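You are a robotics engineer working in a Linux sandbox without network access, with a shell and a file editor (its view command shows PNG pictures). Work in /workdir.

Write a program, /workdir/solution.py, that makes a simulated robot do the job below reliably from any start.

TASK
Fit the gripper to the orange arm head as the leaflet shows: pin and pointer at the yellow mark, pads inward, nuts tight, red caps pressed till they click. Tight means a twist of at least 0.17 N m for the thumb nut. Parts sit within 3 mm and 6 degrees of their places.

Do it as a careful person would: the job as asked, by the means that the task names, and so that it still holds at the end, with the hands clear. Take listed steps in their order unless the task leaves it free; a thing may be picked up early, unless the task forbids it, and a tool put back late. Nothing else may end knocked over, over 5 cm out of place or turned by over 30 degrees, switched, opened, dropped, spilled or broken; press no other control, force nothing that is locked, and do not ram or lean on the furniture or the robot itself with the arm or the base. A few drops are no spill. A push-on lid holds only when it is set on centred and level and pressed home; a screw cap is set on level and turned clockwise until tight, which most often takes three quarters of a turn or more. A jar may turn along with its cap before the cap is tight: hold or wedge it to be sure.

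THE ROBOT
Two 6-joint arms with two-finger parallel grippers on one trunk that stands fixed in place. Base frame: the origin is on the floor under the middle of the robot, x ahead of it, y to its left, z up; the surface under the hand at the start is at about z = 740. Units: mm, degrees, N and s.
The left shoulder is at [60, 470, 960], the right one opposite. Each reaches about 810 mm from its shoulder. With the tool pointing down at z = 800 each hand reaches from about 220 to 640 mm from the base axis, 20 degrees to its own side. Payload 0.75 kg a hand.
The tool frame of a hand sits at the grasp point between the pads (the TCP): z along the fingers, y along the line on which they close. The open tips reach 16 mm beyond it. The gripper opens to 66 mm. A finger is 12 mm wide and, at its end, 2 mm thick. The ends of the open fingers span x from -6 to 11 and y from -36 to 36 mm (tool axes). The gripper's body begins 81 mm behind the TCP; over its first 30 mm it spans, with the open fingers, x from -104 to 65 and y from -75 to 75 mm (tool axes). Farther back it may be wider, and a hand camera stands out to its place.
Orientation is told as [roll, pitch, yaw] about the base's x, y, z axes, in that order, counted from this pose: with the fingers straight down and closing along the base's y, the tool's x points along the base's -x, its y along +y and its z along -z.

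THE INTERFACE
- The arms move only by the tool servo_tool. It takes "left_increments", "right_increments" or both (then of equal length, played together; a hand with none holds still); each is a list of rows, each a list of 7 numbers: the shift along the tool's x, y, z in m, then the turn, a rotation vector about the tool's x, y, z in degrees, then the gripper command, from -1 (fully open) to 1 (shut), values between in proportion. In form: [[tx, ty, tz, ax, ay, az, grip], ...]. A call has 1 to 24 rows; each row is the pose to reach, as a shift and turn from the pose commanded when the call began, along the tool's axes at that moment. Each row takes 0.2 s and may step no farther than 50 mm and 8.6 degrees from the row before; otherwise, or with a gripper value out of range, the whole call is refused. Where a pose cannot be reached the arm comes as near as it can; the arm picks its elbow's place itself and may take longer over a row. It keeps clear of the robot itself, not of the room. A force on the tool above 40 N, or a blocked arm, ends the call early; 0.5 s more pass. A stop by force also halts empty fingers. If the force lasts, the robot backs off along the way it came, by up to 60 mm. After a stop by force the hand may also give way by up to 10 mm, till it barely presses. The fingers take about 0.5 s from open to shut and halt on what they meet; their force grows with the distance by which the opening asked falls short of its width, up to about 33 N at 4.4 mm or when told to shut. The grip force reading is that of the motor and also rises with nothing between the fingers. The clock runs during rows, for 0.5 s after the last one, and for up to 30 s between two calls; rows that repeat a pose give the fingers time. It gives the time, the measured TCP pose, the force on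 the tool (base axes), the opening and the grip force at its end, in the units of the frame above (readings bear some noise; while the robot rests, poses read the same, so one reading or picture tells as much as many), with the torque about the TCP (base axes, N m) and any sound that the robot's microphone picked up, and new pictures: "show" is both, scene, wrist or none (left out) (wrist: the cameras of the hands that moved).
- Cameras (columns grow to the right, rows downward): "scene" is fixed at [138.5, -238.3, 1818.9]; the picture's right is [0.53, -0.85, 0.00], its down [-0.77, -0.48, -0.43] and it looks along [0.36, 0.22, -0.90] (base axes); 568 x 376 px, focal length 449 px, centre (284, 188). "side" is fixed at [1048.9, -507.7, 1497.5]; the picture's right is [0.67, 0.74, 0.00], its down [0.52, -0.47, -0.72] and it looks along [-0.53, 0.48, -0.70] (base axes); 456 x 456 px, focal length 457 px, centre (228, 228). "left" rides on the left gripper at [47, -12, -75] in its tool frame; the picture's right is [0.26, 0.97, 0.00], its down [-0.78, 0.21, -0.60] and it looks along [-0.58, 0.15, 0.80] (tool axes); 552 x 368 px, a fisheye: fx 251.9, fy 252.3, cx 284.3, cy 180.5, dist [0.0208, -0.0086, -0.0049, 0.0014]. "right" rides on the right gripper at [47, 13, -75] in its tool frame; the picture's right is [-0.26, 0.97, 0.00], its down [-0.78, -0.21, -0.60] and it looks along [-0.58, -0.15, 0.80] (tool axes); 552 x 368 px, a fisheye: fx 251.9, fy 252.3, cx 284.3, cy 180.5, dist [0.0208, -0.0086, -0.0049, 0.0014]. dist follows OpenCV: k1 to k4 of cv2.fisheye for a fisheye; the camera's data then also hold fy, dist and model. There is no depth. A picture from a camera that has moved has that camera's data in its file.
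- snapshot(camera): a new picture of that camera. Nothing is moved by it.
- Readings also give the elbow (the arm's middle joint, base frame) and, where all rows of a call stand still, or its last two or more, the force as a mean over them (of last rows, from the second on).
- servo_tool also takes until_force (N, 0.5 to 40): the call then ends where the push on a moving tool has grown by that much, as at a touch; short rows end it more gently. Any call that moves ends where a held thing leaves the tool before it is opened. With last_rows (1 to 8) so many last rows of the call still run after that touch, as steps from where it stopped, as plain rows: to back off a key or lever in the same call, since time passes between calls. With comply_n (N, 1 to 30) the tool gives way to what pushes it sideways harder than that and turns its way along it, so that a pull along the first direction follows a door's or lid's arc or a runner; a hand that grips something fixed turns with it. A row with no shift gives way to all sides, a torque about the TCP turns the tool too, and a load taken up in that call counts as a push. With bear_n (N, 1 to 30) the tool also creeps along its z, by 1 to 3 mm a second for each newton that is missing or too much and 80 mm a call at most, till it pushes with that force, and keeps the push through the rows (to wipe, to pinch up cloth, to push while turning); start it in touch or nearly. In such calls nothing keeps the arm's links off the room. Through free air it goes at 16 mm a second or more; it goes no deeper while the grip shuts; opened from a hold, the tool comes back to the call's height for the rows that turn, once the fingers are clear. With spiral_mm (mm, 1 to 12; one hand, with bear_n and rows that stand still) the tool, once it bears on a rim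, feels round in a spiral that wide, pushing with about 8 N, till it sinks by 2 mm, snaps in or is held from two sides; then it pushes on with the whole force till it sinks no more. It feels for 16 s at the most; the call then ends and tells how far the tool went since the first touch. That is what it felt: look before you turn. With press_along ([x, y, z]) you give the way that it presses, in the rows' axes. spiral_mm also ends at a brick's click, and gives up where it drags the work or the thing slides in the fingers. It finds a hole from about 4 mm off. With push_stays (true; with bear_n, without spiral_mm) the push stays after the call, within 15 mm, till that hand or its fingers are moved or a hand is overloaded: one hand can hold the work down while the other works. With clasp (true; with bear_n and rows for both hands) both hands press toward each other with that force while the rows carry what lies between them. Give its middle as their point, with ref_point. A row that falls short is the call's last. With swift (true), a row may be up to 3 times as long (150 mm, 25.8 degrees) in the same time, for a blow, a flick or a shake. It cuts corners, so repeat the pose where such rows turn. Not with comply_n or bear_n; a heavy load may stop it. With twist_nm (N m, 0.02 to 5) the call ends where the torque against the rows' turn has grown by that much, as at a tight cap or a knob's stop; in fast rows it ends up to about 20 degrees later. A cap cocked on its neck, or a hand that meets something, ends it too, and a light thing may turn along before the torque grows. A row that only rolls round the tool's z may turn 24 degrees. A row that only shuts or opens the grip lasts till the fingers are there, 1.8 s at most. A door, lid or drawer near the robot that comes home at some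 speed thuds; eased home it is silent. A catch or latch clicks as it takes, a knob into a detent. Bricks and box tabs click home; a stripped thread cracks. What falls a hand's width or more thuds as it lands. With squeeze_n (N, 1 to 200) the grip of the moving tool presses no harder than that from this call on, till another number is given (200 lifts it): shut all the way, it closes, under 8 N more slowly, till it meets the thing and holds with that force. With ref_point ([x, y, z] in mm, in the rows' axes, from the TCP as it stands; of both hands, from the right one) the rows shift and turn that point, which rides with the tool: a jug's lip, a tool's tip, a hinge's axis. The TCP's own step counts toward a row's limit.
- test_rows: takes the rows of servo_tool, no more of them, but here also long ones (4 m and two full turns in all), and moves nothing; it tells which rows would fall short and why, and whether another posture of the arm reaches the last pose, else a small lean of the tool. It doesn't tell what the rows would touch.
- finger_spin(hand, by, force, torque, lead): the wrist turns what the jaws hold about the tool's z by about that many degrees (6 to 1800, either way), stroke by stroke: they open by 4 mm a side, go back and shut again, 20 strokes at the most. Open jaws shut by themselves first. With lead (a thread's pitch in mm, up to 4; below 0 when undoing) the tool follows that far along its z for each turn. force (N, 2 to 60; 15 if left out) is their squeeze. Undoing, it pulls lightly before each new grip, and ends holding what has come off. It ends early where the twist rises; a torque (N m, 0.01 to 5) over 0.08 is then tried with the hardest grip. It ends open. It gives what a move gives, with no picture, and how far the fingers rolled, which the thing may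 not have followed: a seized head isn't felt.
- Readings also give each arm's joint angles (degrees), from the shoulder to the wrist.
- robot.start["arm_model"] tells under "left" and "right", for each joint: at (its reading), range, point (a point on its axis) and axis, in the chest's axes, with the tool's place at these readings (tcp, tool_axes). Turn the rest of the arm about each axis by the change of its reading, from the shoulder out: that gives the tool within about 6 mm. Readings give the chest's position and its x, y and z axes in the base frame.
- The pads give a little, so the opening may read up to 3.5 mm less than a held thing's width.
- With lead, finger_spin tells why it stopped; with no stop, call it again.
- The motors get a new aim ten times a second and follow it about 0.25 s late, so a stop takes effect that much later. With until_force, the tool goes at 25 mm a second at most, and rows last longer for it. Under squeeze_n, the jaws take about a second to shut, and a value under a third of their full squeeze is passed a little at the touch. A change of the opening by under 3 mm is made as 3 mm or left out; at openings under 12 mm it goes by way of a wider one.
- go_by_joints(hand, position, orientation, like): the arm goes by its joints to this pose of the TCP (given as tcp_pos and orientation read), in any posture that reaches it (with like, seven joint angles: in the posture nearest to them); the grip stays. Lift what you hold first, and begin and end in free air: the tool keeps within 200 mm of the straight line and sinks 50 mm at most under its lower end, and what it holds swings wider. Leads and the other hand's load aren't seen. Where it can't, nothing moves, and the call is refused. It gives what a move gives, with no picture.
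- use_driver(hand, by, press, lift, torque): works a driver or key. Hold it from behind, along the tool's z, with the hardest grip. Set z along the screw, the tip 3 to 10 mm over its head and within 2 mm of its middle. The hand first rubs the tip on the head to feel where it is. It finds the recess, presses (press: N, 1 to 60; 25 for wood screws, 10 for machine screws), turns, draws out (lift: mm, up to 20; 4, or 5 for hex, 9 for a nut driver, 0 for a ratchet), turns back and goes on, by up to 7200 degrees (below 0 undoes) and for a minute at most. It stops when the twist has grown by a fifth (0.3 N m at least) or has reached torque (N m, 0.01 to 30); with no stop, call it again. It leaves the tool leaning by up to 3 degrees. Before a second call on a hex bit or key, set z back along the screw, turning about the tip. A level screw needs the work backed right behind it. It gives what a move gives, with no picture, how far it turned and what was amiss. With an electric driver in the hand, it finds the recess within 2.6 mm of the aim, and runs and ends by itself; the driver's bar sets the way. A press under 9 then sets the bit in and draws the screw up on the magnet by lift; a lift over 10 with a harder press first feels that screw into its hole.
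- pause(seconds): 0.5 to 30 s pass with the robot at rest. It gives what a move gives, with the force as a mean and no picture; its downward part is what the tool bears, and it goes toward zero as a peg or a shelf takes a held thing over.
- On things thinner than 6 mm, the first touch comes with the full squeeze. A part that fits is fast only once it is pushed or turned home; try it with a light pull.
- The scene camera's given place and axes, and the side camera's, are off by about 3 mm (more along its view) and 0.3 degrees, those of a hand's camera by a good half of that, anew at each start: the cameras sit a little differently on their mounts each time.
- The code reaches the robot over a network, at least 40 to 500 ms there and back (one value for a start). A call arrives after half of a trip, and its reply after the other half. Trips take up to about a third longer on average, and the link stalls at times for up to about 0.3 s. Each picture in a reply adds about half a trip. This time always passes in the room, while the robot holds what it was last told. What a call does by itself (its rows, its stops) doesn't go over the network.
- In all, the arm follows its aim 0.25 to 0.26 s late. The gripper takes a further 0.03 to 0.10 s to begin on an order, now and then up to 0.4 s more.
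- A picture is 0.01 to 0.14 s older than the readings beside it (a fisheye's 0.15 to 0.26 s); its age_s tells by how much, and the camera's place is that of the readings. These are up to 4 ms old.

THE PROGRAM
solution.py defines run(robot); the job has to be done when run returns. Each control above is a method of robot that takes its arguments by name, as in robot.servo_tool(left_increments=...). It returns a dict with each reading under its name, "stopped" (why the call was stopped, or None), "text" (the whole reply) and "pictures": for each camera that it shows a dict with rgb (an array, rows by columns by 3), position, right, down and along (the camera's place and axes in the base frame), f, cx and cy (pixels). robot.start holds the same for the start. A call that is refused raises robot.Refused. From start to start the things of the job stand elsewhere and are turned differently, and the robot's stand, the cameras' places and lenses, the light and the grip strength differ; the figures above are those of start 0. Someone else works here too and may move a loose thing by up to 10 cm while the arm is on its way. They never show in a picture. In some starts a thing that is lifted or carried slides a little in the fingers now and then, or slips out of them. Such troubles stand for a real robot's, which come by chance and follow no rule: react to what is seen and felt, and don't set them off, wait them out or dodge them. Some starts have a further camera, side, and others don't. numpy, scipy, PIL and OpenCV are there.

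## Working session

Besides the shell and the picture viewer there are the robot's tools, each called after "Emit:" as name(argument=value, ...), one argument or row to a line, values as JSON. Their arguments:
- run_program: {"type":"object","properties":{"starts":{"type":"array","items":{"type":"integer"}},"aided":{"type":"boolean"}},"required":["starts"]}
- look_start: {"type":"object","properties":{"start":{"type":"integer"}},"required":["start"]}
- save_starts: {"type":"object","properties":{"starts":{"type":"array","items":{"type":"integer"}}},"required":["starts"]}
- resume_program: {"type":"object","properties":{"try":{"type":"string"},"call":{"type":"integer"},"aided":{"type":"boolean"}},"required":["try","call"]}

Start 0 reads:
time: 0.0
left_tcp_pos: [328.3, 132.9, 1055.0]
left_orientation: [1.0, 0.7, -0.1]
left_ft_force: [-0.1, -0.3, 0.1]
left_torque: [-0.01, 0.03, 0.01]
left_grip_width: 66.1
left_grip_force: 0.1
left_joint angles: [51.5, 15.2, 0.0, 70.9, 0.0, 95.2, 51.4]
left_elbow: [144.9, 363.8, 1234.0]
right_tcp_pos: [326.9, -131.6, 1010.6]
right_orientation: [-0.9, 0.9, 0.3]
right_ft_force: [-0.1, 0.1, 0.5]
right_torque: [-0.03, 0.0, -0.02]
right_grip_width: 66.1
right_grip_force: 0.0
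right_joint angles: [51.7, 15.3, 0.0, 79.2, 0.2, 86.8, 51.3]
right_elbow: [145.0, -363.1, 1234.0]
chest position: [0.0, -0.2, 960.0]
chest axes: [[1.0, 0.0, 0.0], [0.0, 1.0, 0.0], [0.0, 0.0, 1.0]]
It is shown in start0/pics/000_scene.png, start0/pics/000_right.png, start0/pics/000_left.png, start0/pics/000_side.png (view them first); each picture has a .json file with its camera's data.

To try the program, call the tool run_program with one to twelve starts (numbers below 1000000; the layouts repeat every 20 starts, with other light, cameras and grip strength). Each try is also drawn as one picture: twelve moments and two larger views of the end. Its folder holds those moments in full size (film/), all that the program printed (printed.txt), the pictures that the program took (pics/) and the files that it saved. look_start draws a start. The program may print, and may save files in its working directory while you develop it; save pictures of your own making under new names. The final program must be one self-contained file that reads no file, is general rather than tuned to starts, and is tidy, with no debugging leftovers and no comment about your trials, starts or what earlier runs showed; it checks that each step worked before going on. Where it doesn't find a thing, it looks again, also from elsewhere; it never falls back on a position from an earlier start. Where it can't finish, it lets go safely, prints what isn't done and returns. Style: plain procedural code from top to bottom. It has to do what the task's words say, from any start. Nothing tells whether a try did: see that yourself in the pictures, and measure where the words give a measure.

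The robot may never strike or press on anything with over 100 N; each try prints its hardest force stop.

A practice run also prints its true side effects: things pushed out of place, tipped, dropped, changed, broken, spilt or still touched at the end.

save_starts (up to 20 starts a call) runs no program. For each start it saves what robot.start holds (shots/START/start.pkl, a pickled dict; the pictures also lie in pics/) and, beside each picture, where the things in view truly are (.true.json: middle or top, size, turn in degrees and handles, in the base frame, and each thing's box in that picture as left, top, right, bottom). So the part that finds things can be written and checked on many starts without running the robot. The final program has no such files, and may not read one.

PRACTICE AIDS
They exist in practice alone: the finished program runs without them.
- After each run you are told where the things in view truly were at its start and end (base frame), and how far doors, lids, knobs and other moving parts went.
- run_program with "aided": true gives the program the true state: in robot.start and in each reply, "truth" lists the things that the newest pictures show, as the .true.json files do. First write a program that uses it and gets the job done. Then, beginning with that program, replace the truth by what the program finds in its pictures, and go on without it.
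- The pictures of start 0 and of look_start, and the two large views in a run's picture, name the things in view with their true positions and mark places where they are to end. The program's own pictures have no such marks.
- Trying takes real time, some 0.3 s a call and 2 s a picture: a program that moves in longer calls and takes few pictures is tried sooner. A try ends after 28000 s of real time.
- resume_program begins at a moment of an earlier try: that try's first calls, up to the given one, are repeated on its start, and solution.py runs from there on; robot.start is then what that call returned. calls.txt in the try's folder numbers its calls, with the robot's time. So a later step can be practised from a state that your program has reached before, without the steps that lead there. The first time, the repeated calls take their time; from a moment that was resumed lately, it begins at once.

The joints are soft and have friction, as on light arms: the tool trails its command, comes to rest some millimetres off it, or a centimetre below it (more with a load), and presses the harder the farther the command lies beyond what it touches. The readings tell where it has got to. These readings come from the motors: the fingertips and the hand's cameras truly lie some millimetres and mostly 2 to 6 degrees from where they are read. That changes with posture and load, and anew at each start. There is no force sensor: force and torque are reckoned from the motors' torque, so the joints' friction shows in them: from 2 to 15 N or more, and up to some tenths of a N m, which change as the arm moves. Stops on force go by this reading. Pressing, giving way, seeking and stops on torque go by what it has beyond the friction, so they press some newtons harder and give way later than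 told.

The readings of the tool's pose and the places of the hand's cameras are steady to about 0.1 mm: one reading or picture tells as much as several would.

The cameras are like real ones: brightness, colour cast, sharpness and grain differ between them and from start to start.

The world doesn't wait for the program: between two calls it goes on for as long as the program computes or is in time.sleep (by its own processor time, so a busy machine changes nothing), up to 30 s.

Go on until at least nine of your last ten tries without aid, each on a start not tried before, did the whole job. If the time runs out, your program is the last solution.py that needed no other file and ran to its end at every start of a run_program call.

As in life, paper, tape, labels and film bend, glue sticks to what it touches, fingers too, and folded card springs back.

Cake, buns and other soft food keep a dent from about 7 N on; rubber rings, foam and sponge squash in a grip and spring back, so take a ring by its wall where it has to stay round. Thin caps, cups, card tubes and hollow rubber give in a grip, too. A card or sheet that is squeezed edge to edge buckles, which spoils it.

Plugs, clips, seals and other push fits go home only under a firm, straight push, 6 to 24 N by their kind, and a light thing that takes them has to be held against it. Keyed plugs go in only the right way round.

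```bash
cd /workdir; ls -laR . | head -50; cat start0/pics/*.json; nproc; free -g; python3 -c "import cv2, scipy, numpy; print(cv2.__version__, scipy.__version__, numpy.__version__)"; pip list 2>/dev/null
```

```text
.:
total 16
drwxr-xr-x  4 agent agent 4096 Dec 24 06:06 .
drwxr-xr-x 22 root  root  4096 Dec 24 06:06 ..
drwxr-xr-x  2 agent agent 4096 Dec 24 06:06 pics
drwxr-xr-x  3 agent agent 4096 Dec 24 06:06 start0

./pics:
total 8
drwxr-xr-x 2 agent agent 4096 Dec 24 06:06 .
drwxr-xr-x 4 agent agent 4096 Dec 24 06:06 ..

./start0:
total 12
drwxr-xr-x 3 agent agent 4096 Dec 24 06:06 .
drwxr-xr-x 4 agent agent 4096 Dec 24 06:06 ..
drwxr-xr-x 2 agent agent 4096 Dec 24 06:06 pics

./start0/pics:
total 1264
drwxr-xr-x 2 agent agent   4096 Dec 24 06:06 .
drwxr-xr-x 3 agent agent   4096 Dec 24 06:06 ..
-rw-r--r-- 1 agent agent    273 Jan  1  1970 000_left.json
-rw-r--r-- 1 agent agent 315720 Jan  1  1970 000_left.png
-rw-r--r-- 1 agent agent    276 Jan  1  1970 000_right.json
-rw-r--r-- 1 agent agent 289987 Jan  1  1970 000_right.png
-rw-r--r-- 1 agent agent    196 Jan  1  1970 000_scene.json
-rw-r--r-- 1 agent agent 362223 Jan  1  1970 000_scene.png
-rw-r--r-- 1 agent agent    197 Jan  1  1970 000_side.json
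-rw-r--r-- 1 agent agent 291034 Jan  1  1970 000_side.png
{"position": [282.5, 118.3, 1131.5], "right": [-0.2553, 0.9666, 0.0183], "down": [0.7832, 0.1957, 0.5901], "along": [0.5669, 0.1651, -0.8071], "f": 251.9, "cx": 284.3, "cy": 180.5, "fy": 252.3, "dist": [0.0208, -0.0086, -0.0049, 0.0014], "model": "fisheye", "age_s": 0.236}{"position": [281.2, -118.9, 1087.2], "right": [0.2506, 0.9679, -0.0204], "down": [0.7855, -0.1911, 0.5885], "along": [0.5657, -0.1635, -0.8082], "f": 251.9, "cx": 284.3, "cy": 180.5, "fy": 252.3, "dist": [0.0208, -0.0086, -0.0049, 0.0014], "model": "fisheye", "age_s": 0.243}{"position": [138.5, -238.3, 1818.9], "right": [0.5273, -0.8497, 0.0], "down": [-0.7686, -0.477, -0.4262], "along": [0.3621, 0.2247, -0.9046], "f": 448.7, "cx": 284.0, "cy": 188.0, "age_s": 0.105}{"position": [1048.9, -507.7, 1497.5], "right": [0.6719, 0.7406, 0.0], "down": [0.5155, -0.4677, -0.7179], "along": [-0.5317, 0.4824, -0.6961], "f": 456.6, "cx": 228.0, "cy": 228.0, "age_s": 0.119}2
               total        used        free      shared  buff/cache   available
Mem:               3           0           3           0           0           3
Swap:              0           0           0
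4.12.0 1.16.1 2.3.5
```

View /workdir/start0/pics/000_scene.png

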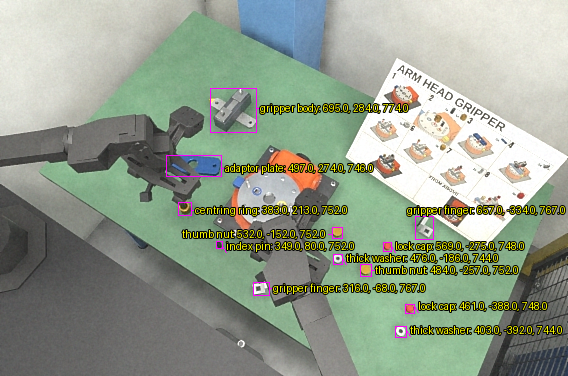

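View /workdir/start0/pics/000_right.png

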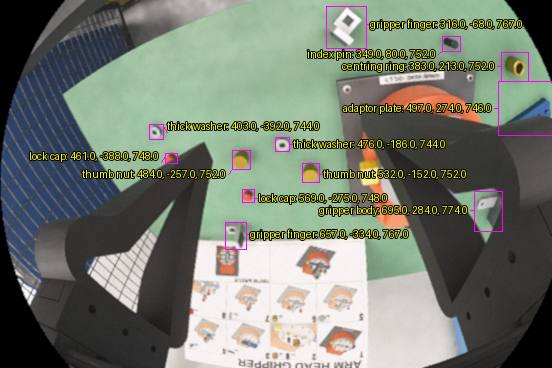

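View /workdir/start0/pics/000_left.png

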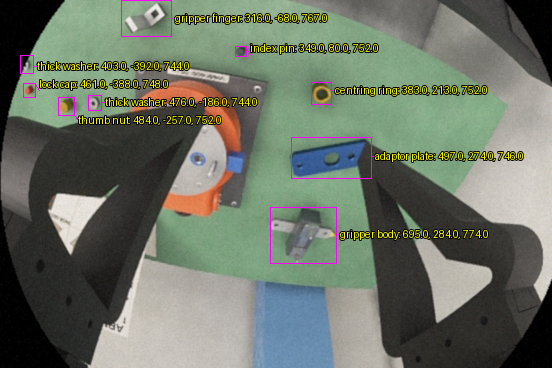

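View /workdir/start0/pics/000_side.png

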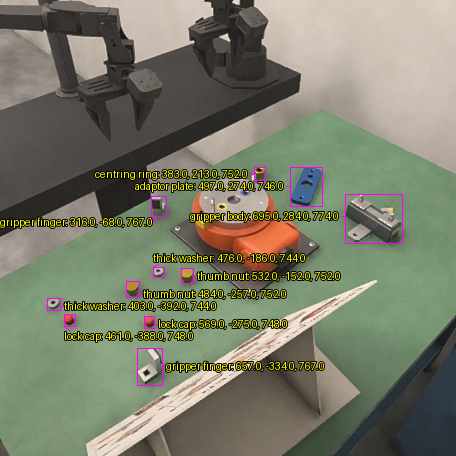

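Emit:
save_starts(
  starts=[0,1,2,3,4,5,6,7,8,9,10,11,12,13,14,15,16,17,18,19],
)

```text
shots/0: start.pkl, pics/000_scene.true.json, pics/000_right.true.json, pics/000_left.true.json, pics/000_side.true.json
shots/1: start.pkl, pics/000_scene.true.json, pics/000_right.true.json, pics/000_left.true.json, pics/000_side.true.json
shots/2: start.pkl, pics/000_scene.true.json, pics/000_right.true.json, pics/000_left.true.json, pics/000_side.true.json
shots/3: start.pkl, pics/000_scene.true.json, pics/000_right.true.json, pics/000_left.true.json, pics/000_side.true.json
shots/4: start.pkl, pics/000_scene.true.json, pics/000_right.true.json, pics/000_left.true.json, pics/000_side.true.json
shots/5: start.pkl, pics/000_scene.true.json, pics/000_right.true.json, pics/000_left.true.json, pics/000_side.true.json
shots/6: start.pkl, pics/000_scene.true.json, pics/000_right.true.json, pics/000_left.true.json, pics/000_side.true.json
shots/7: start.pkl, pics/000_scene.true.json, pics/000_right.true.json, pics/000_left.true.json, pics/000_side.true.json
shots/8: start.pkl, pics/000_scene.true.json, pics/000_right.true.json, pics/000_left.true.json, pics/000_side.true.json
shots/9: start.pkl, pics/000_scene.true.json, pics/000_right.true.json, pics/000_left.true.json, pics/000_side.true.json
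shots/10: start.pkl, pics/000_scene.true.json, pics/000_right.true.json, pics/000_left.true.json, pics/000_side.true.json
shots/11: start.pkl, pics/000_scene.true.json, pics/000_right.true.json, pics/000_left.true.json, pics/000_side.true.json
shots/12: start.pkl, pics/000_scene.true.json, pics/000_right.true.json, pics/000_left.true.json, pics/000_side.true.json
shots/13: start.pkl, pics/000_scene.true.json, pics/000_right.true.json, pics/000_left.true.json, pics/000_side.true.json
shots/14: start.pkl, pics/000_scene.true.json, pics/000_right.true.json, pics/000_left.true.json, pics/000_side.true.json
shots/15: start.pkl, pics/000_scene.true.json, pics/000_right.true.json, pics/000_left.true.json, pics/000_side.true.json
shots/16: start.pkl, pics/000_scene.true.json, pics/000_right.true.json, pics/000_left.true.json, pics/000_side.true.json
shots/17: start.pkl, pics/000_scene.true.json, pics/000_right.true.json, pics/000_left.true.json, pics/000_side.true.json
shots/18: start.pkl, pics/000_scene.true.json, pics/000_right.true.json, pics/000_left.true.json, pics/000_side.true.json
shots/19: start.pkl, pics/000_scene.true.json, pics/000_right.true.json, pics/000_left.true.json, pics/000_side.true.json
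```

```bash
cd /workdir; ls shots/0 shots/0/pics; cat shots/0/pics/000_scene.true.json; echo; python3 -c "
import pickle
d=pickle.load(open('shots/0/start.pkl','rb'))
for k,v in d.items():
    if k=='pictures':
        for c,p in v.items(): print(c,{a:(b.shape if hasattr(b,'shape') else b) for a,b in p.items()})
    else: print(k,':',v)
"
```

```text
shots/0:
pics
start.pkl

shots/0/pics:
000_left.json
000_left.png
000_left.true.json
000_right.json
000_right.png
000_right.true.json
000_scene.json
000_scene.png
000_scene.true.json
000_side.json
000_side.png
000_side.true.json
{"time_s": 0.0, "things": [{"name": "centring ring", "centre": [383.0, 213.0, 752.0], "size": [28.0, 28.0, 25.0], "yaw": -4.0, "tilt": 0, "foot_top_z": [740.0, 765.0], "box": [178, 202, 191, 215]}, {"name": "index pin", "centre": [349.0, 80.0, 752.0], "size": [12.0, 12.0, 25.0], "yaw": 15.0, "tilt": 0, "foot_top_z": [740.0, 765.0], "box": [216, 241, 222, 248]}, {"name": "adaptor plate", "centre": [497.0, 274.0, 746.0], "size": [148.0, 50.0, 12.0], "yaw": 117.0, "tilt": 0, "foot_top_z": [740.0, 752.0], "box": [166, 155, 221, 176]}, {"name": "gripper body", "centre": [695.0, 284.0, 774.0], "size": [160.0, 124.0, 69.0], "yaw": 88.0, "tilt": 0, "foot_top_z": [740.0, 809.0], "box": [210, 88, 256, 132]}, {"name": "thick washer", "centre": [403.0, -392.0, 744.0], "size": [22.0, 22.0, 9.0], "yaw": 147.0, "tilt": 0, "foot_top_z": [740.0, 749.0], "box": [395, 326, 406, 337]}, {"name": "gripper finger", "centre": [316.0, -68.0, 767.0], "size": [24.0, 40.0, 55.0], "yaw": 42.0, "tilt": 0, "foot_top_z": [740.0, 795.0], "box": [253, 282, 269, 295]}, {"name": "thick washer", "centre": [476.0, -186.0, 744.0], "size": [22.0, 22.0, 9.0], "yaw": 58.0, "tilt": 0, "foot_top_z": [740.0, 749.0], "box": [333, 254, 342, 264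]}, {"name": "gripper finger", "centre": [657.0, -334.0, 767.0], "size": [24.0, 40.0, 55.0], "yaw": 176.0, "tilt": 0, "foot_top_z": [740.0, 795.0], "box": [415, 216, 433, 239]}, {"name": "thumb nut", "centre": [532.0, -152.0, 752.0], "size": [24.0, 24.0, 24.0], "yaw": 5.0, "tilt": 0, "foot_top_z": [740.0, 764.0], "box": [332, 227, 342, 238]}, {"name": "lock cap", "centre": [569.0, -275.0, 748.0], "size": [18.0, 18.0, 17.0], "yaw": 131.0, "tilt": 0, "foot_top_z": [740.0, 757.0], "box": [383, 242, 391, 251]}, {"name": "thumb nut", "centre": [484.0, -257.0, 752.0], "size": [24.0, 24.0, 24.0], "yaw": -85.0, "tilt": 0, "foot_top_z": [740.0, 764.0], "box": [360, 264, 371, 276]}, {"name": "lock cap", "centre": [461.0, -388.0, 748.0], "size": [18.0, 18.0, 17.0], "yaw": -167.0, "tilt": 0, "foot_top_z": [740.0, 757.0], "box": [405, 304, 414, 313]}]}
stopped : None
text : time: 0.0
left_tcp_pos: [328.3, 132.9, 1055.0]
left_orientation: [1.0, 0.7, -0.1]
left_ft_force: [-0.1, -0.3, 0.1]
left_torque: [-0.01, 0.03, 0.01]
left_grip_width: 66.1
left_grip_force: 0.1
left_joint angles: [51.5, 15.2, 0.0, 70.9, 0.0, 95.2, 51.4]
left_elbow: [144.9, 363.8, 1234.0]
right_tcp_pos: [326.9, -131.6, 1010.6]
right_orientation: [-0.9, 0.9, 0.3]
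right_ft_force: [-0.1, 0.1, 0.5]
right_torque: [-0.03, 0.0, -0.02]
right_grip_width: 66.1
right_grip_force: 0.0
right_joint angles: [51.7, 15.3, 0.0, 79.2, 0.2, 86.8, 51.3]
right_elbow: [145.0, -363.1, 1234.0]
chest position: [0.0, -0.2, 960.0]
chest axes: [[1.0, 0.0, 0.0], [0.0, 1.0, 0.0], [0.0, 0.0, 1.0]]
time : 0.0
left_tcp_pos : [328.3, 132.9, 1055.0]
left_orientation : [1.0, 0.7, -0.1]
left_ft_force : [-0.1, -0.3, 0.1]
left_torque : [-0.01, 0.03, 0.01]
left_grip_width : 66.1
left_grip_force : 0.1
left_joint angles : [51.5, 15.2, 0.0, 70.9, 0.0, 95.2, 51.4]
left_elbow : [144.9, 363.8, 1234.0]
right_tcp_pos : [326.9, -131.6, 1010.6]
right_orientation : [-0.9, 0.9, 0.3]
right_ft_force : [-0.1, 0.1, 0.5]
right_torque : [-0.03, 0.0, -0.02]
right_grip_width : 66.1
right_grip_force : 0.0
right_joint angles : [51.7, 15.3, 0.0, 79.2, 0.2, 86.8, 51.3]
right_elbow : [145.0, -363.1, 1234.0]
chest position : [0.0, -0.2, 960.0]
chest axes : [[1.0, 0.0, 0.0], [0.0, 1.0, 0.0], [0.0, 0.0, 1.0]]
scene {'position': (3,), 'right': (3,), 'down': (3,), 'along': (3,), 'f': 448.7, 'cx': 284.0, 'cy': 188.0, 'age_s': 0.105, 'rgb': (376, 568, 3)}
right {'position': (3,), 'right': (3,), 'down': (3,), 'along': (3,), 'f': 251.9, 'cx': 284.3, 'cy': 180.5, 'fy': 252.3, 'dist': (4,), 'model': 'fisheye', 'age_s': 0.243, 'rgb': (368, 552, 3)}
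left {'position': (3,), 'right': (3,), 'down': (3,), 'along': (3,), 'f': 251.9, 'cx': 284.3, 'cy': 180.5, 'fy': 252.3, 'dist': (4,), 'model': 'fisheye', 'age_s': 0.236, 'rgb': (368, 552, 3)}
side {'position': (3,), 'right': (3,), 'down': (3,), 'along': (3,), 'f': 456.6, 'cx': 228.0, 'cy': 228.0, 'age_s': 0.119, 'rgb': (456, 456, 3)}
arm_model : {'left': {'at': [51.51, 15.16, 0.0, 70.92, 0.01, 95.16, 51.39], 'range': [[-175.0, 175.0], [-104.0, 70.0], [0.0, 0.0], [2.0, 178.0], [-175.0, 175.0], [-105.0, 126.0], [-175.0, 175.0]], 'point': [[60.0, 470.0, -48.0], [60.0, 470.0, 0.0], [60.0, 470.0, 0.0], [144.6, 363.6, 274.0], [268.8, 207.4, 287.7], [330.9, 129.3, 294.5], [329.4, 131.1, 189.8]], 'axis': [[0.0, 0.0, -1.0], [0.7827, 0.6224, 0.0], [0.0, 0.0, 0.0], [0.7827, 0.6224, 0.0], [-0.6209, 0.7809, -0.0683], [0.7827, 0.6223, -0.0002], [0.0137, -0.0169, 0.9998]], 'slides': [False, False, False, False, False, False, False], 'tcp': [328.2, 132.7, 94.8], 'tool_axes': [[-0.9999, 0.0012, 0.0129], [0.0014, 0.9999, 0.0169], [-0.0129, 0.0169, -0.9998]]}, 'right': {'at': [51.66, 15.28, 0.0, 79.2, 0.16, 86.84, 51.32], 'range': [[-175.0, 175.0], [-104.0, 70.0], [0.0, 0.0], [2.0, 178.0], [-175.0, 175.0], [-105.0, 126.0], [-175.0, 175.0]], 'point': [[60.0, -470.0, -48.1], [60.0, -470.0, 0.0], [60.0, -470.0, 0.0], [144.7, -363.0, 273.7], [268.4, -206.6, 258.1], [330.2, -128.4, 250.3], [328.5, -130.1, 145.6]], 'axis': [[0.0, 0.0, 1.0], [-0.7843, 0.6204, 0.0], [0.0, 0.0, 0.0], [-0.7843, 0.6204, 0.0], [0.6185, 0.7819, -0.078], [-0.7842, 0.6205, 0.0027], [-0.0164, -0.0163, -0.9997]], 'slides': [False, False, False, False, False, False, False], 'tcp': [327.0, -131.6, 50.6], 'tool_axes': [[-0.9999, -0.0048, 0.0157], [-0.005, 0.9999, -0.0162], [-0.0156, -0.0163, -0.9997]]}}
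```

```bash
cd /workdir; mkdir -p view; cat > mont.py <<'E'
import sys, cv2, numpy as np
def mont(files, out, cols=2, scale=1.0):
    ims=[cv2.imread(f) if isinstance(f,str) else f for f in files]
    ims=[cv2.resize(i,None,fx=scale,fy=scale,interpolation=cv2.INTER_CUBIC) for i in ims]
    h=max(i.shape[0] for i in ims); w=max(i.shape[1] for i in ims)
    rows=(len(ims)+cols-1)//cols
    M=np.zeros((rows*h,cols*w,3),np.uint8)
    for k,i in enumerate(ims):
        M[(k//cols)*h:(k//cols)*h+i.shape[0],(k%cols)*w:(k%cols)*w+i.shape[1]]=i
    cv2.imwrite(out,M)
if __name__=='__main__':
    mont(sys.argv[4:],sys.argv[1],int(sys.argv[2]),float(sys.argv[3]))
E
python3 mont.py view/a.png 3 1 shots/{0,1,2,3,4,5,6,7,8}/pics/000_scene.png
python3 mont.py view/b.png 3 1 shots/{9,10,11,12,13,14,15,16,17,18,19}/pics/000_scene.png
python3 -c "
import cv2
i=cv2.imread('shots/0/pics/000_scene.png')
cv2.imwrite('view/c.png',cv2.resize(i[50:260,330:568],None,fx=5,fy=5,interpolation=cv2.INTER_CUBIC))"
```

```text
(no output)
```

View /workdir/view/a.png

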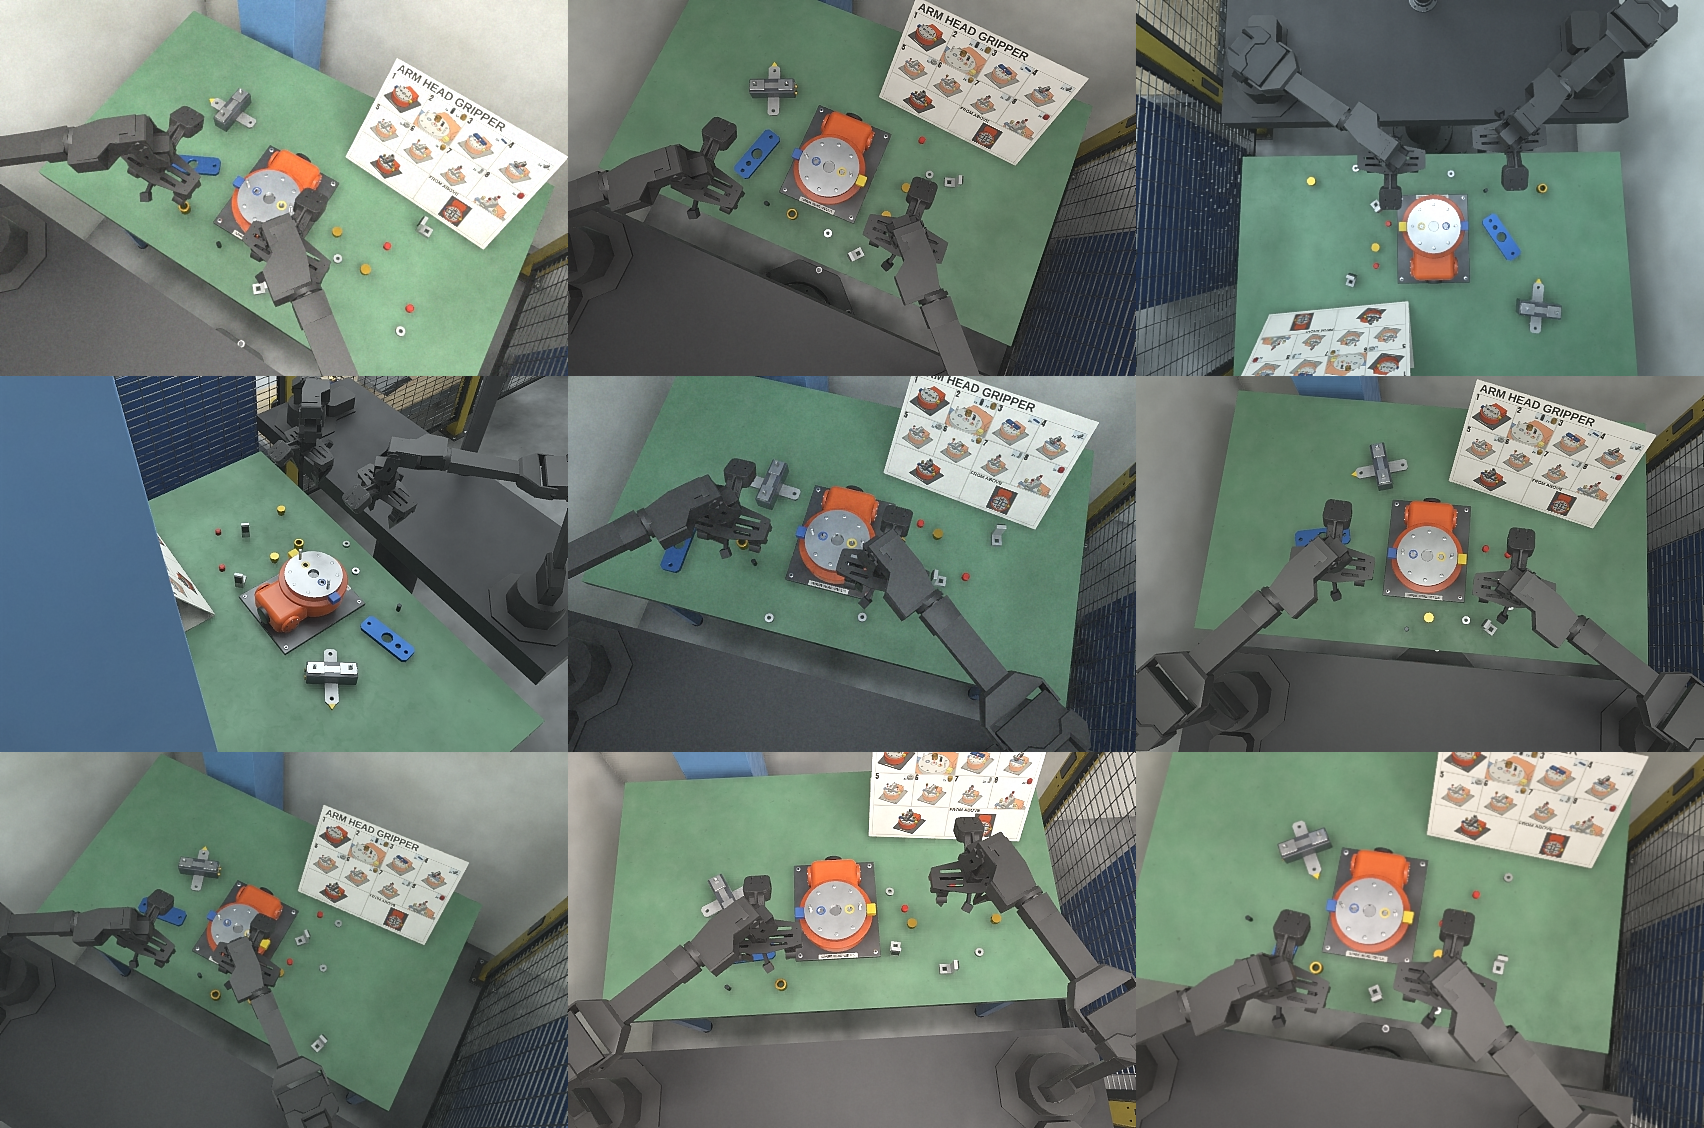

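View /workdir/view/b.png

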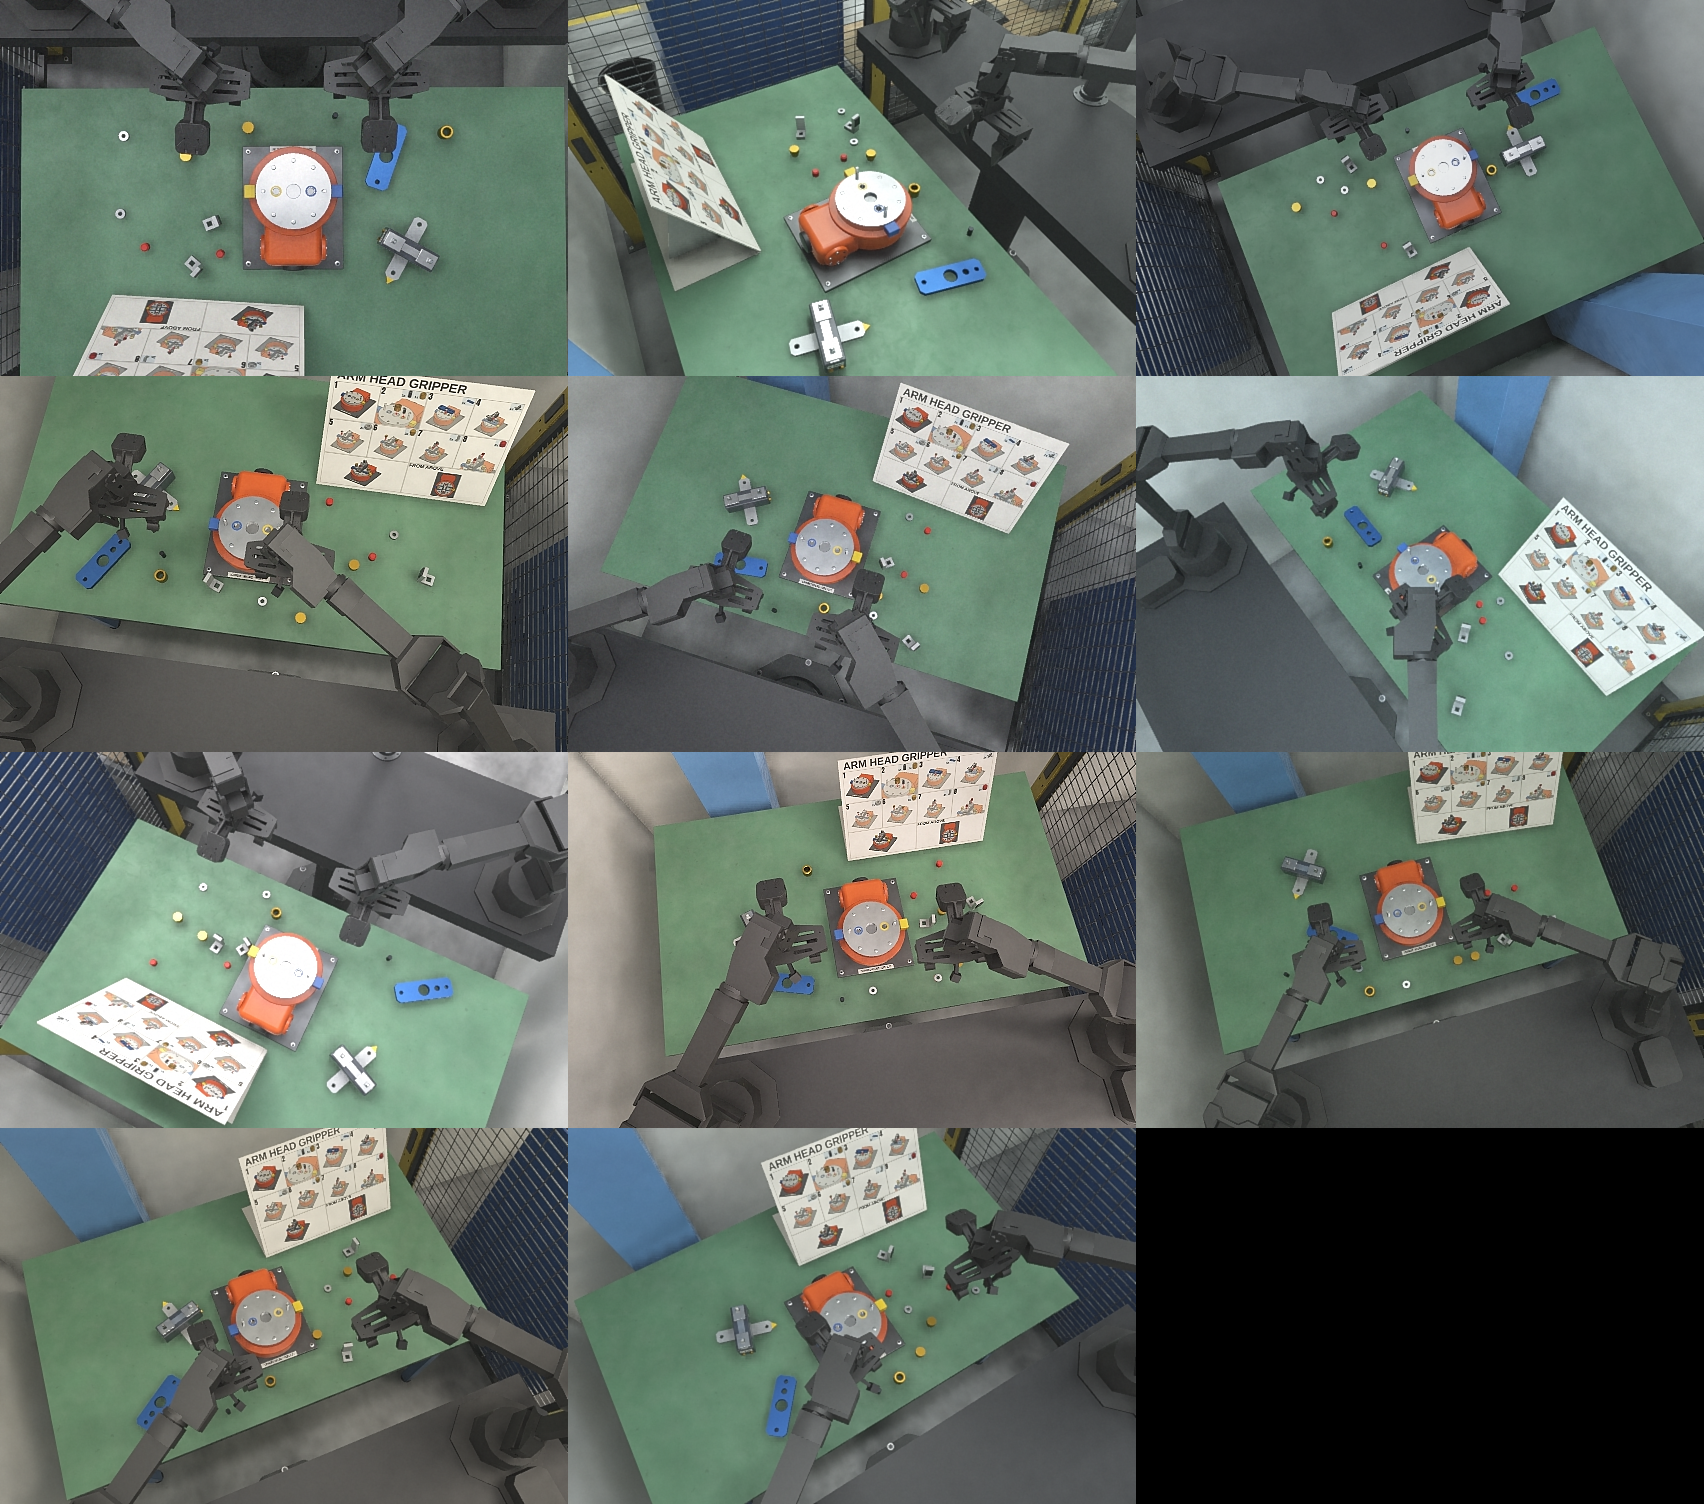

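View /workdir/view/c.png

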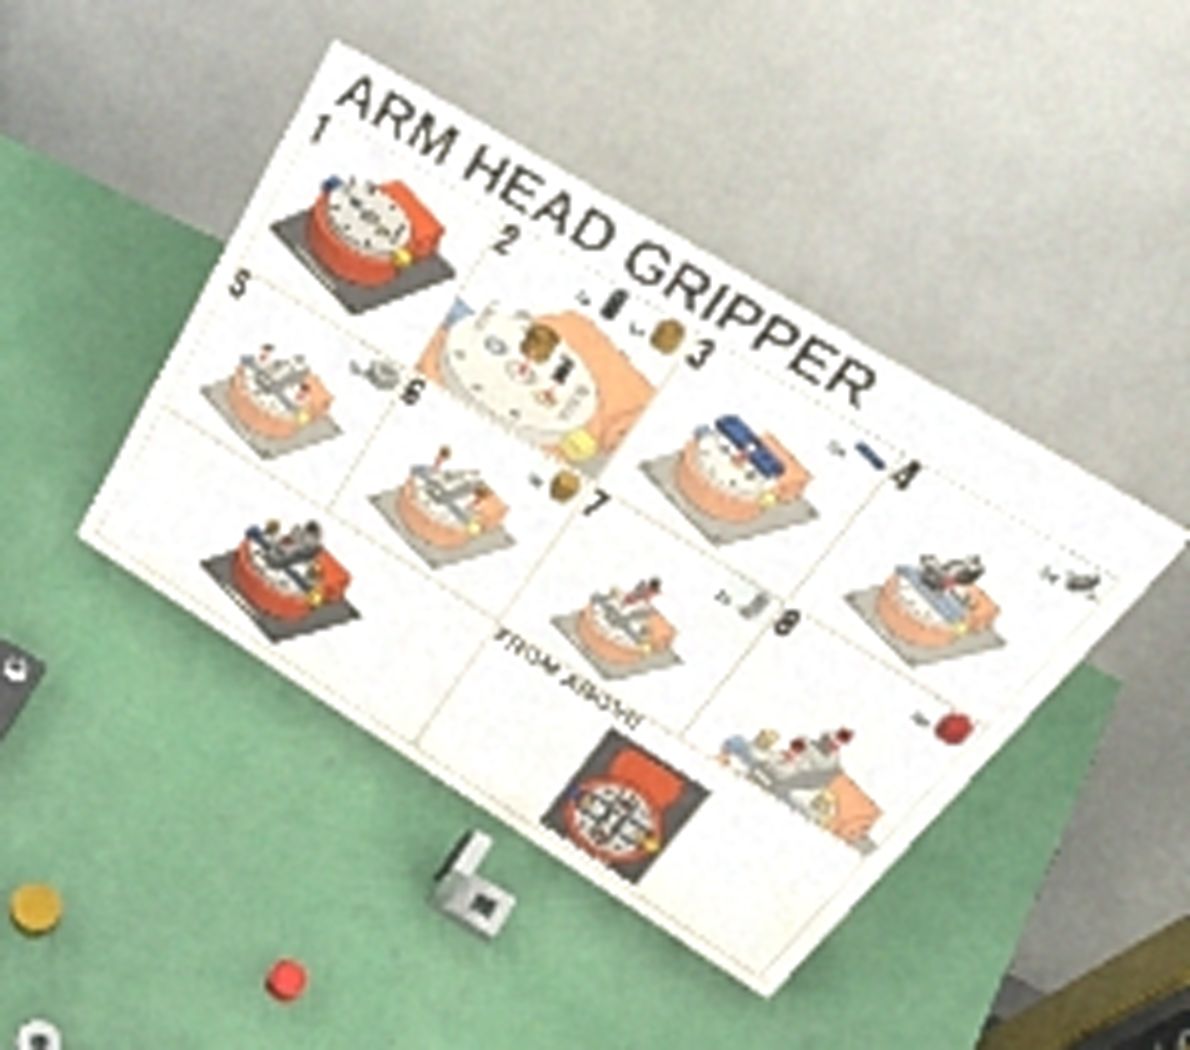

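Emit:
look_start(
  start=9,
)

```text
time: 0.0
left_tcp_pos: [325.7, 138.6, 1043.1]
left_orientation: [1.0, 0.8, -0.2]
left_ft_force: [-0.1, -0.3, 0.4]
left_torque: [-0.04, -0.02, 0.02]
left_grip_width: 66.0
left_grip_force: 0.0
left_joint angles: [51.3, 13.8, 0.0, 75.1, 0.1, 92.5, 51.0]
left_elbow: [141.0, 368.9, 1237.1]
right_tcp_pos: [328.7, -126.8, 1010.9]
right_orientation: [-0.9, 0.8, 0.3]
right_ft_force: [-0.1, -0.4, -0.4]
right_torque: [0.02, -0.01, -0.02]
right_grip_width: 66.0
right_grip_force: 0.1
right_joint angles: [51.9, 16.2, 0.0, 77.8, 0.1, 87.3, 51.5]
right_elbow: [147.1, -359.2, 1231.0]
chest position: [-0.0, 0.0, 960.1]
chest axes: [[1.0, 0.0, 0.0], [0.0, 1.0, 0.0], [0.0, 0.0, 1.0]]
pictures: runs/002_start9/pics/000_scene.png, runs/002_start9/pics/000_right.png, runs/002_start9/pics/000_left.png, runs/002_start9/pics/000_side.png
```

```bash
cd /workdir; python3 -c "
import json,glob,pickle
for s in range(20):
    T={}
    for f in glob.glob(f'shots/{s}/pics/*.true.json'):
        for t in json.load(open(f))['things']:
            T[(t['name'],tuple(t['centre']))]=t
    d=pickle.load(open(f'shots/{s}/start.pkl','rb'))
    print(s,list(d['pictures']),d['left_tcp_pos'],d['right_tcp_pos'],d['chest position'],d['pictures']['scene']['position'],d['pictures']['scene']['f'], d['pictures']['left']['f'])
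    print('   ',' '.join(f\"{k[0].split()[-1]}({k[1][0]:.0f},{k[1][1]:.0f},{t['foot_top_z'][0]:.0f};{t['yaw']:.0f})\" for k,t in sorted(T.items())))
    print('   ',set(tuple(t['size']) for t in T.values()) if s<3 else '')
"
```

```text
0 ['scene', 'right', 'left', 'side'] [328.3, 132.9, 1055.0] [326.9, -131.6, 1010.6] [0.0, -0.2, 960.0] [ 138.5 -238.3 1818.9] 448.7 251.9
    plate(497,274,740;117) ring(383,213,740;-4) body(695,284,740;88) finger(316,-68,740;42) finger(657,-334,740;176) pin(349,80,740;15) cap(461,-388,740;-167) cap(569,-275,740;131) washer(403,-392,740;147) washer(476,-186,740;58) nut(484,-257,740;-85) nut(532,-152,740;5)
    {(28.0, 28.0, 25.0), (18.0, 18.0, 17.0), (160.0, 124.0, 69.0), (24.0, 24.0, 24.0), (12.0, 12.0, 25.0), (22.0, 22.0, 9.0), (24.0, 40.0, 55.0), (148.0, 50.0, 12.0)}
1 ['scene', 'right', 'left', 'side'] [312.6, 166.6, 1062.0] [365.0, -202.6, 1011.3] [0.1, -0.1, 959.9] [ 289.5 -132.8 1875. ] 422.6 251.9
    plate(464,229,740;165) ring(350,70,740;-65) body(656,268,740;23) finger(317,-126,740;-129) finger(597,-291,740;18) pin(349,145,740;88) cap(426,-227,740;-124) cap(676,-173,740;-147) washer(341,-36,740;-48) washer(594,-227,740;-67) nut(442,-161,740;-10) nut(533,-182,740;-175)
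    {(28.0, 28.0, 25.0), (18.0, 18.0, 17.0), (160.0, 124.0, 69.0), (24.0, 24.0, 24.0), (12.0, 12.0, 25.0), (22.0, 22.0, 9.0), (24.0, 40.0, 55.0), (148.0, 50.0, 12.0)}
2 ['scene', 'right', 'left', 'side'] [314.7, 163.3, 1082.3] [343.4, -78.6, 1009.9] [-0.1, -0.0, 959.9] [ 515.7  -16.9 1933.5] 381.9 251.9
    plate(524,230,740;-147) ring(377,360,740;-46) body(730,330,740;173) finger(426,-150,740;129) finger(645,-229,740;-109) pin(380,186,740;-113) cap(479,-116,740;111) cap(606,-154,740;-136) washer(303,-219,740;72) washer(325,80,740;124) nut(344,-354,740;-54) nut(550,-155,740;-77)
    {(28.0, 28.0, 25.0), (18.0, 18.0, 17.0), (160.0, 124.0, 69.0), (24.0, 24.0, 24.0), (12.0, 12.0, 25.0), (22.0, 22.0, 9.0), (24.0, 40.0, 55.0), (148.0, 50.0, 12.0)}
3 ['scene', 'right', 'left', 'side'] [320.8, 149.6, 1045.4] [338.5, -96.5, 1010.2] [0.0, 0.0, 960.1] [ 985.5  700.1 1911.3] 516.5 251.9
    plate(367,294,740;99) ring(367,-91,740;-111) body(555,299,740;53) finger(465,-230,740;150) finger(578,-79,740;133) pin(278,243,740;72) cap(533,-277,740;77) cap(596,-151,740;-133) washer(245,-17,740;-164) washer(289,78,740;173) nut(328,-236,740;-111) nut(455,-90,740;-89)
    
4 ['scene', 'right', 'left', 'side'] [374.7, 185.8, 1010.6] [337.1, -103.2, 1033.9] [0.1, -0.0, 960.1] [  99.8 -114.7 1864.4] 473.9 251.9
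    plate(412,416,740;1) ring(453,259,740;70) body(627,242,740;86) finger(482,-236,740;-176) finger(631,-359,740;101) pin(411,215,740;142) cap(509,-301,740;121) cap(622,-163,740;-42) washer(288,137,740;-47) washer(346,-79,740;104) nut(555,-124,740;-34) nut(600,-211,740;-39)
    
5 ['scene', 'right', 'left', 'side'] [341.2, 242.3, 1042.4] [335.9, -105.8, 1010.3] [0.1, -0.0, 959.9] [ 217.8   68.  1890.2] 429.3 251.9
    plate(485,360,740;-78) ring(315,367,740;114) body(696,226,740;107) finger(281,-107,740;148) finger(413,-146,740;-11) pin(257,107,740;90) leaflet(722,-199,740;-104) cap(482,-149,740;173) cap(493,-87,740;-23) washer(295,-47,740;-173) washer(342,-161,740;-170) nut(292,52,740;19) nut(383,-234,740;-101)
    
6 ['scene', 'right', 'left', 'side'] [268.8, 107.7, 1069.0] [329.4, -126.4, 1055.3] [0.2, -0.2, 960.0] [  68.2 -353.3 2208.8] 516.5 251.9
    plate(454,277,740;98) ring(307,-6,740;117) body(640,255,740;21) finger(327,-333,740;72) finger(580,-145,740;49) pin(335,66,740;174) cap(501,-144,740;8) cap(680,-153,740;88) washer(532,-239,740;128) washer(682,-215,740;24) nut(344,-108,740;113) nut(454,-136,740;-119)
    
7 ['scene', 'right', 'left', 'side'] [338.2, 101.2, 1010.2] [427.1, -284.3, 1032.5] [0.1, -0.2, 960.0] [  86.6  -50.9 1891. ] 458.9 251.9
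    plate(420,207,740;-86) ring(329,116,740;-101) body(571,252,740;-63) finger(348,-308,740;-2) finger(407,-178,740;-100) pin(329,250,740;-56) leaflet(818,-350,740;-95) cap(519,-213,740;-10) cap(573,-346,740;-166) washer(388,-395,740;-7) washer(570,-177,740;66) nut(472,-227,740;55) nut(473,-447,740;-179)
    
8 ['scene', 'right', 'left', 'side'] [277.0, 85.2, 1065.5] [316.2, -158.1, 1090.5] [0.0, 0.0, 960.0] [ 270.6 -134.9 1890.5] 476.1 251.9
    plate(402,214,740;-11) ring(350,133,740;-173) body(639,214,740;-150) finger(311,-19,740;-58) finger(425,-298,740;86) pin(443,319,740;132) cap(505,-149,740;79) cap(591,-220,740;-56) washer(298,-166,740;-85) washer(647,-293,740;33) nut(426,-151,740;-36) nut(530,-196,740;142)
    
9 ['scene', 'right', 'left', 'side'] [325.7, 138.6, 1043.1] [328.7, -126.8, 1010.9] [-0.0, 0.0, 960.1] [ 500.8    1.9 1880.7] 516.5 251.9
    plate(413,224,740;161) ring(362,353,740;-158) body(621,264,740;-29) finger(557,-154,740;-159) finger(651,-194,740;139) pin(325,113,740;87) cap(611,-303,740;-108) cap(625,-139,740;-90) washer(367,-351,740;-50) washer(537,-358,740;107) nut(351,-77,740;-93) nut(411,-212,740;-117)
    
10 ['scene', 'right', 'left', 'side'] [326.2, 136.4, 1010.6] [267.5, -110.9, 1084.1] [-0.1, 0.0, 960.0] [ 820.3  528.4 1587.4] 444.4 251.9
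    plate(411,225,740;166) ring(348,-6,740;175) body(692,219,740;168) finger(367,-285,740;-159) finger(502,-334,740;-28) pin(304,156,740;-84) cap(444,-191,740;-30) cap(532,-179,740;51) washer(360,-362,740;-147) washer(390,-233,740;-79) nut(380,-160,740;170) nut(549,-271,740;67)
    
11 ['scene', 'right', 'left', 'side'] [409.7, 280.5, 1011.3] [348.0, -49.5, 1009.5] [0.0, -0.1, 959.9] [ 701.3  -39.6 2202.8] 516.5 251.9
    plate(385,462,740;91) ring(539,251,740;67) body(516,355,740;-180) finger(365,-112,740;-74) finger(652,-49,740;-80) pin(337,78,740;-14) cap(475,-204,740;36) cap(613,-110,740;-9) washer(370,-205,740;151) washer(425,-153,740;-131) nut(419,-294,740;71) nut(440,-75,740;-93)
    
12 ['scene', 'right', 'left', 'side'] [399.9, 257.1, 1041.9] [349.4, -35.7, 1009.2] [-0.0, -0.1, 960.1] [ 123.7  -56.7 1912. ] 505.9 251.9
    plate(391,422,740;-32) ring(371,276,740;-60) body(584,335,740;-121) finger(369,148,740;158) finger(449,-345,740;165) pin(424,283,740;1) cap(486,-216,740;18) cap(614,-99,740;-140) washer(344,30,740;-23) washer(549,-264,740;74) nut(315,-64,740;178) nut(457,-173,740;-171)
    
13 ['scene', 'right', 'left', 'side'] [339.6, 97.9, 1009.8] [311.6, -167.9, 1104.6] [-0.1, -0.1, 960.0] [ 294.  -186.7 1893. ] 418.7 251.9
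    plate(442,193,740;97) ring(394,-70,740;-128) body(632,242,740;31) finger(373,-320,740;-33) finger(564,-197,740;-141) pin(349,59,740;-78) cap(549,-253,740;2) cap(692,-283,740;37) washer(415,-204,740;-172) washer(717,-223,740;172) nut(469,-200,740;77) nut(526,-316,740;126)
    
14 ['scene', 'right', 'left', 'side'] [339.2, 245.6, 1099.4] [340.0, -92.1, 1009.8] [-0.1, 0.0, 960.0] [ 200.7 -279.6 1861.8] 418.9 251.9
    plate(465,332,740;-92) ring(349,347,740;-86) body(640,406,740;-61) finger(348,-247,740;123) finger(481,-118,740;128) pin(381,226,740;-139) cap(548,-120,740;174) cap(572,-79,740;-140) washer(537,-234,740;24) washer(625,-108,740;-159) nut(350,-138,740;111) nut(440,-50,740;-155)
    
15 ['scene', 'right', 'left', 'side'] [333.3, 116.2, 1010.2] [316.9, -157.0, 1050.9] [0.1, 0.0, 960.0] [ 677.6  113.2 1837.9] 417.6 251.9
    plate(371,363,740;123) ring(352,-76,740;34) body(629,276,740;156) finger(476,-110,740;-121) finger(501,-178,740;-97) pin(333,249,740;-172) cap(537,-129,740;-62) cap(618,-311,740;25) washer(312,-126,740;-29) washer(369,-296,740;-9) nut(480,-311,740;143) nut(497,-225,740;-148)
    
16 ['scene', 'right', 'left', 'side'] [326.0, 263.4, 1124.5] [284.1, -48.2, 1076.3] [-0.1, 0.1, 960.0] [ 139.8  175.5 1890.2] 410.9 251.9
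    plate(350,321,740;75) ring(674,218,740;-167) body(508,379,740;-72) finger(454,-100,740;-9) finger(490,-246,740;-68) pin(278,178,740;-143) cap(545,-81,740;135) cap(632,-178,740;-102) washer(289,89,740;-144) washer(293,-97,740;-150) nut(323,-159,740;132) nut(482,-150,740;1)
    
17 ['scene', 'right', 'left', 'side'] [347.6, 232.1, 1050.2] [334.0, -114.1, 1010.3] [-0.1, -0.0, 960.0] [ 105.2  109.2 2206.3] 516.5 251.9
    plate(504,250,740;-125) ring(316,187,740;16) body(709,285,740;147) finger(350,-224,740;-57) finger(363,-377,740;-90) pin(427,402,740;-20) cap(495,-302,740;166) cap(503,-220,740;86) washer(308,83,740;27) washer(389,200,740;-160) nut(330,-127,740;-166) nut(332,-76,740;163)
    
18 ['scene', 'right', 'left', 'side'] [346.6, 66.9, 1009.8] [327.3, -259.8, 1079.6] [-0.1, -0.1, 959.9] [ 127.2   28.  1884. ] 439.5 251.9
    plate(453,246,740;127) ring(399,-36,740;119) body(651,137,740;19) finger(395,-254,740;76) finger(682,-397,740;8) pin(366,91,740;-111) cap(534,-324,740;-127) cap(556,-474,740;12) washer(425,-310,740;-38) washer(594,-286,740;-147) nut(472,-200,740;-130) nut(618,-358,740;-54)
    
19 ['scene', 'right', 'left', 'side'] [330.2, 126.2, 1010.9] [367.9, -197.4, 1011.4] [-0.1, -0.1, 959.9] [ 161.1  217.7 1813.2] 428.4 251.9
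    plate(414,262,740;-38) ring(322,-25,740;25) body(635,251,740;-107) finger(536,-258,740;-124) finger(640,-185,740;-52) pin(321,38,740;-14) cap(468,-286,740;166) cap(537,-130,740;-113) washer(423,-343,740;65) washer(470,-150,740;3) nut(351,-107,740;-162) nut(405,-180,740;27)
    
```

```bash
cd /workdir; python3 mont.py view/a.png 2 1.6 runs/002_start9/pics/000_{scene,side,left,right}.png; ls runs runs/*
```

```text
runs:
002_start9

runs/002_start9:
pics
```

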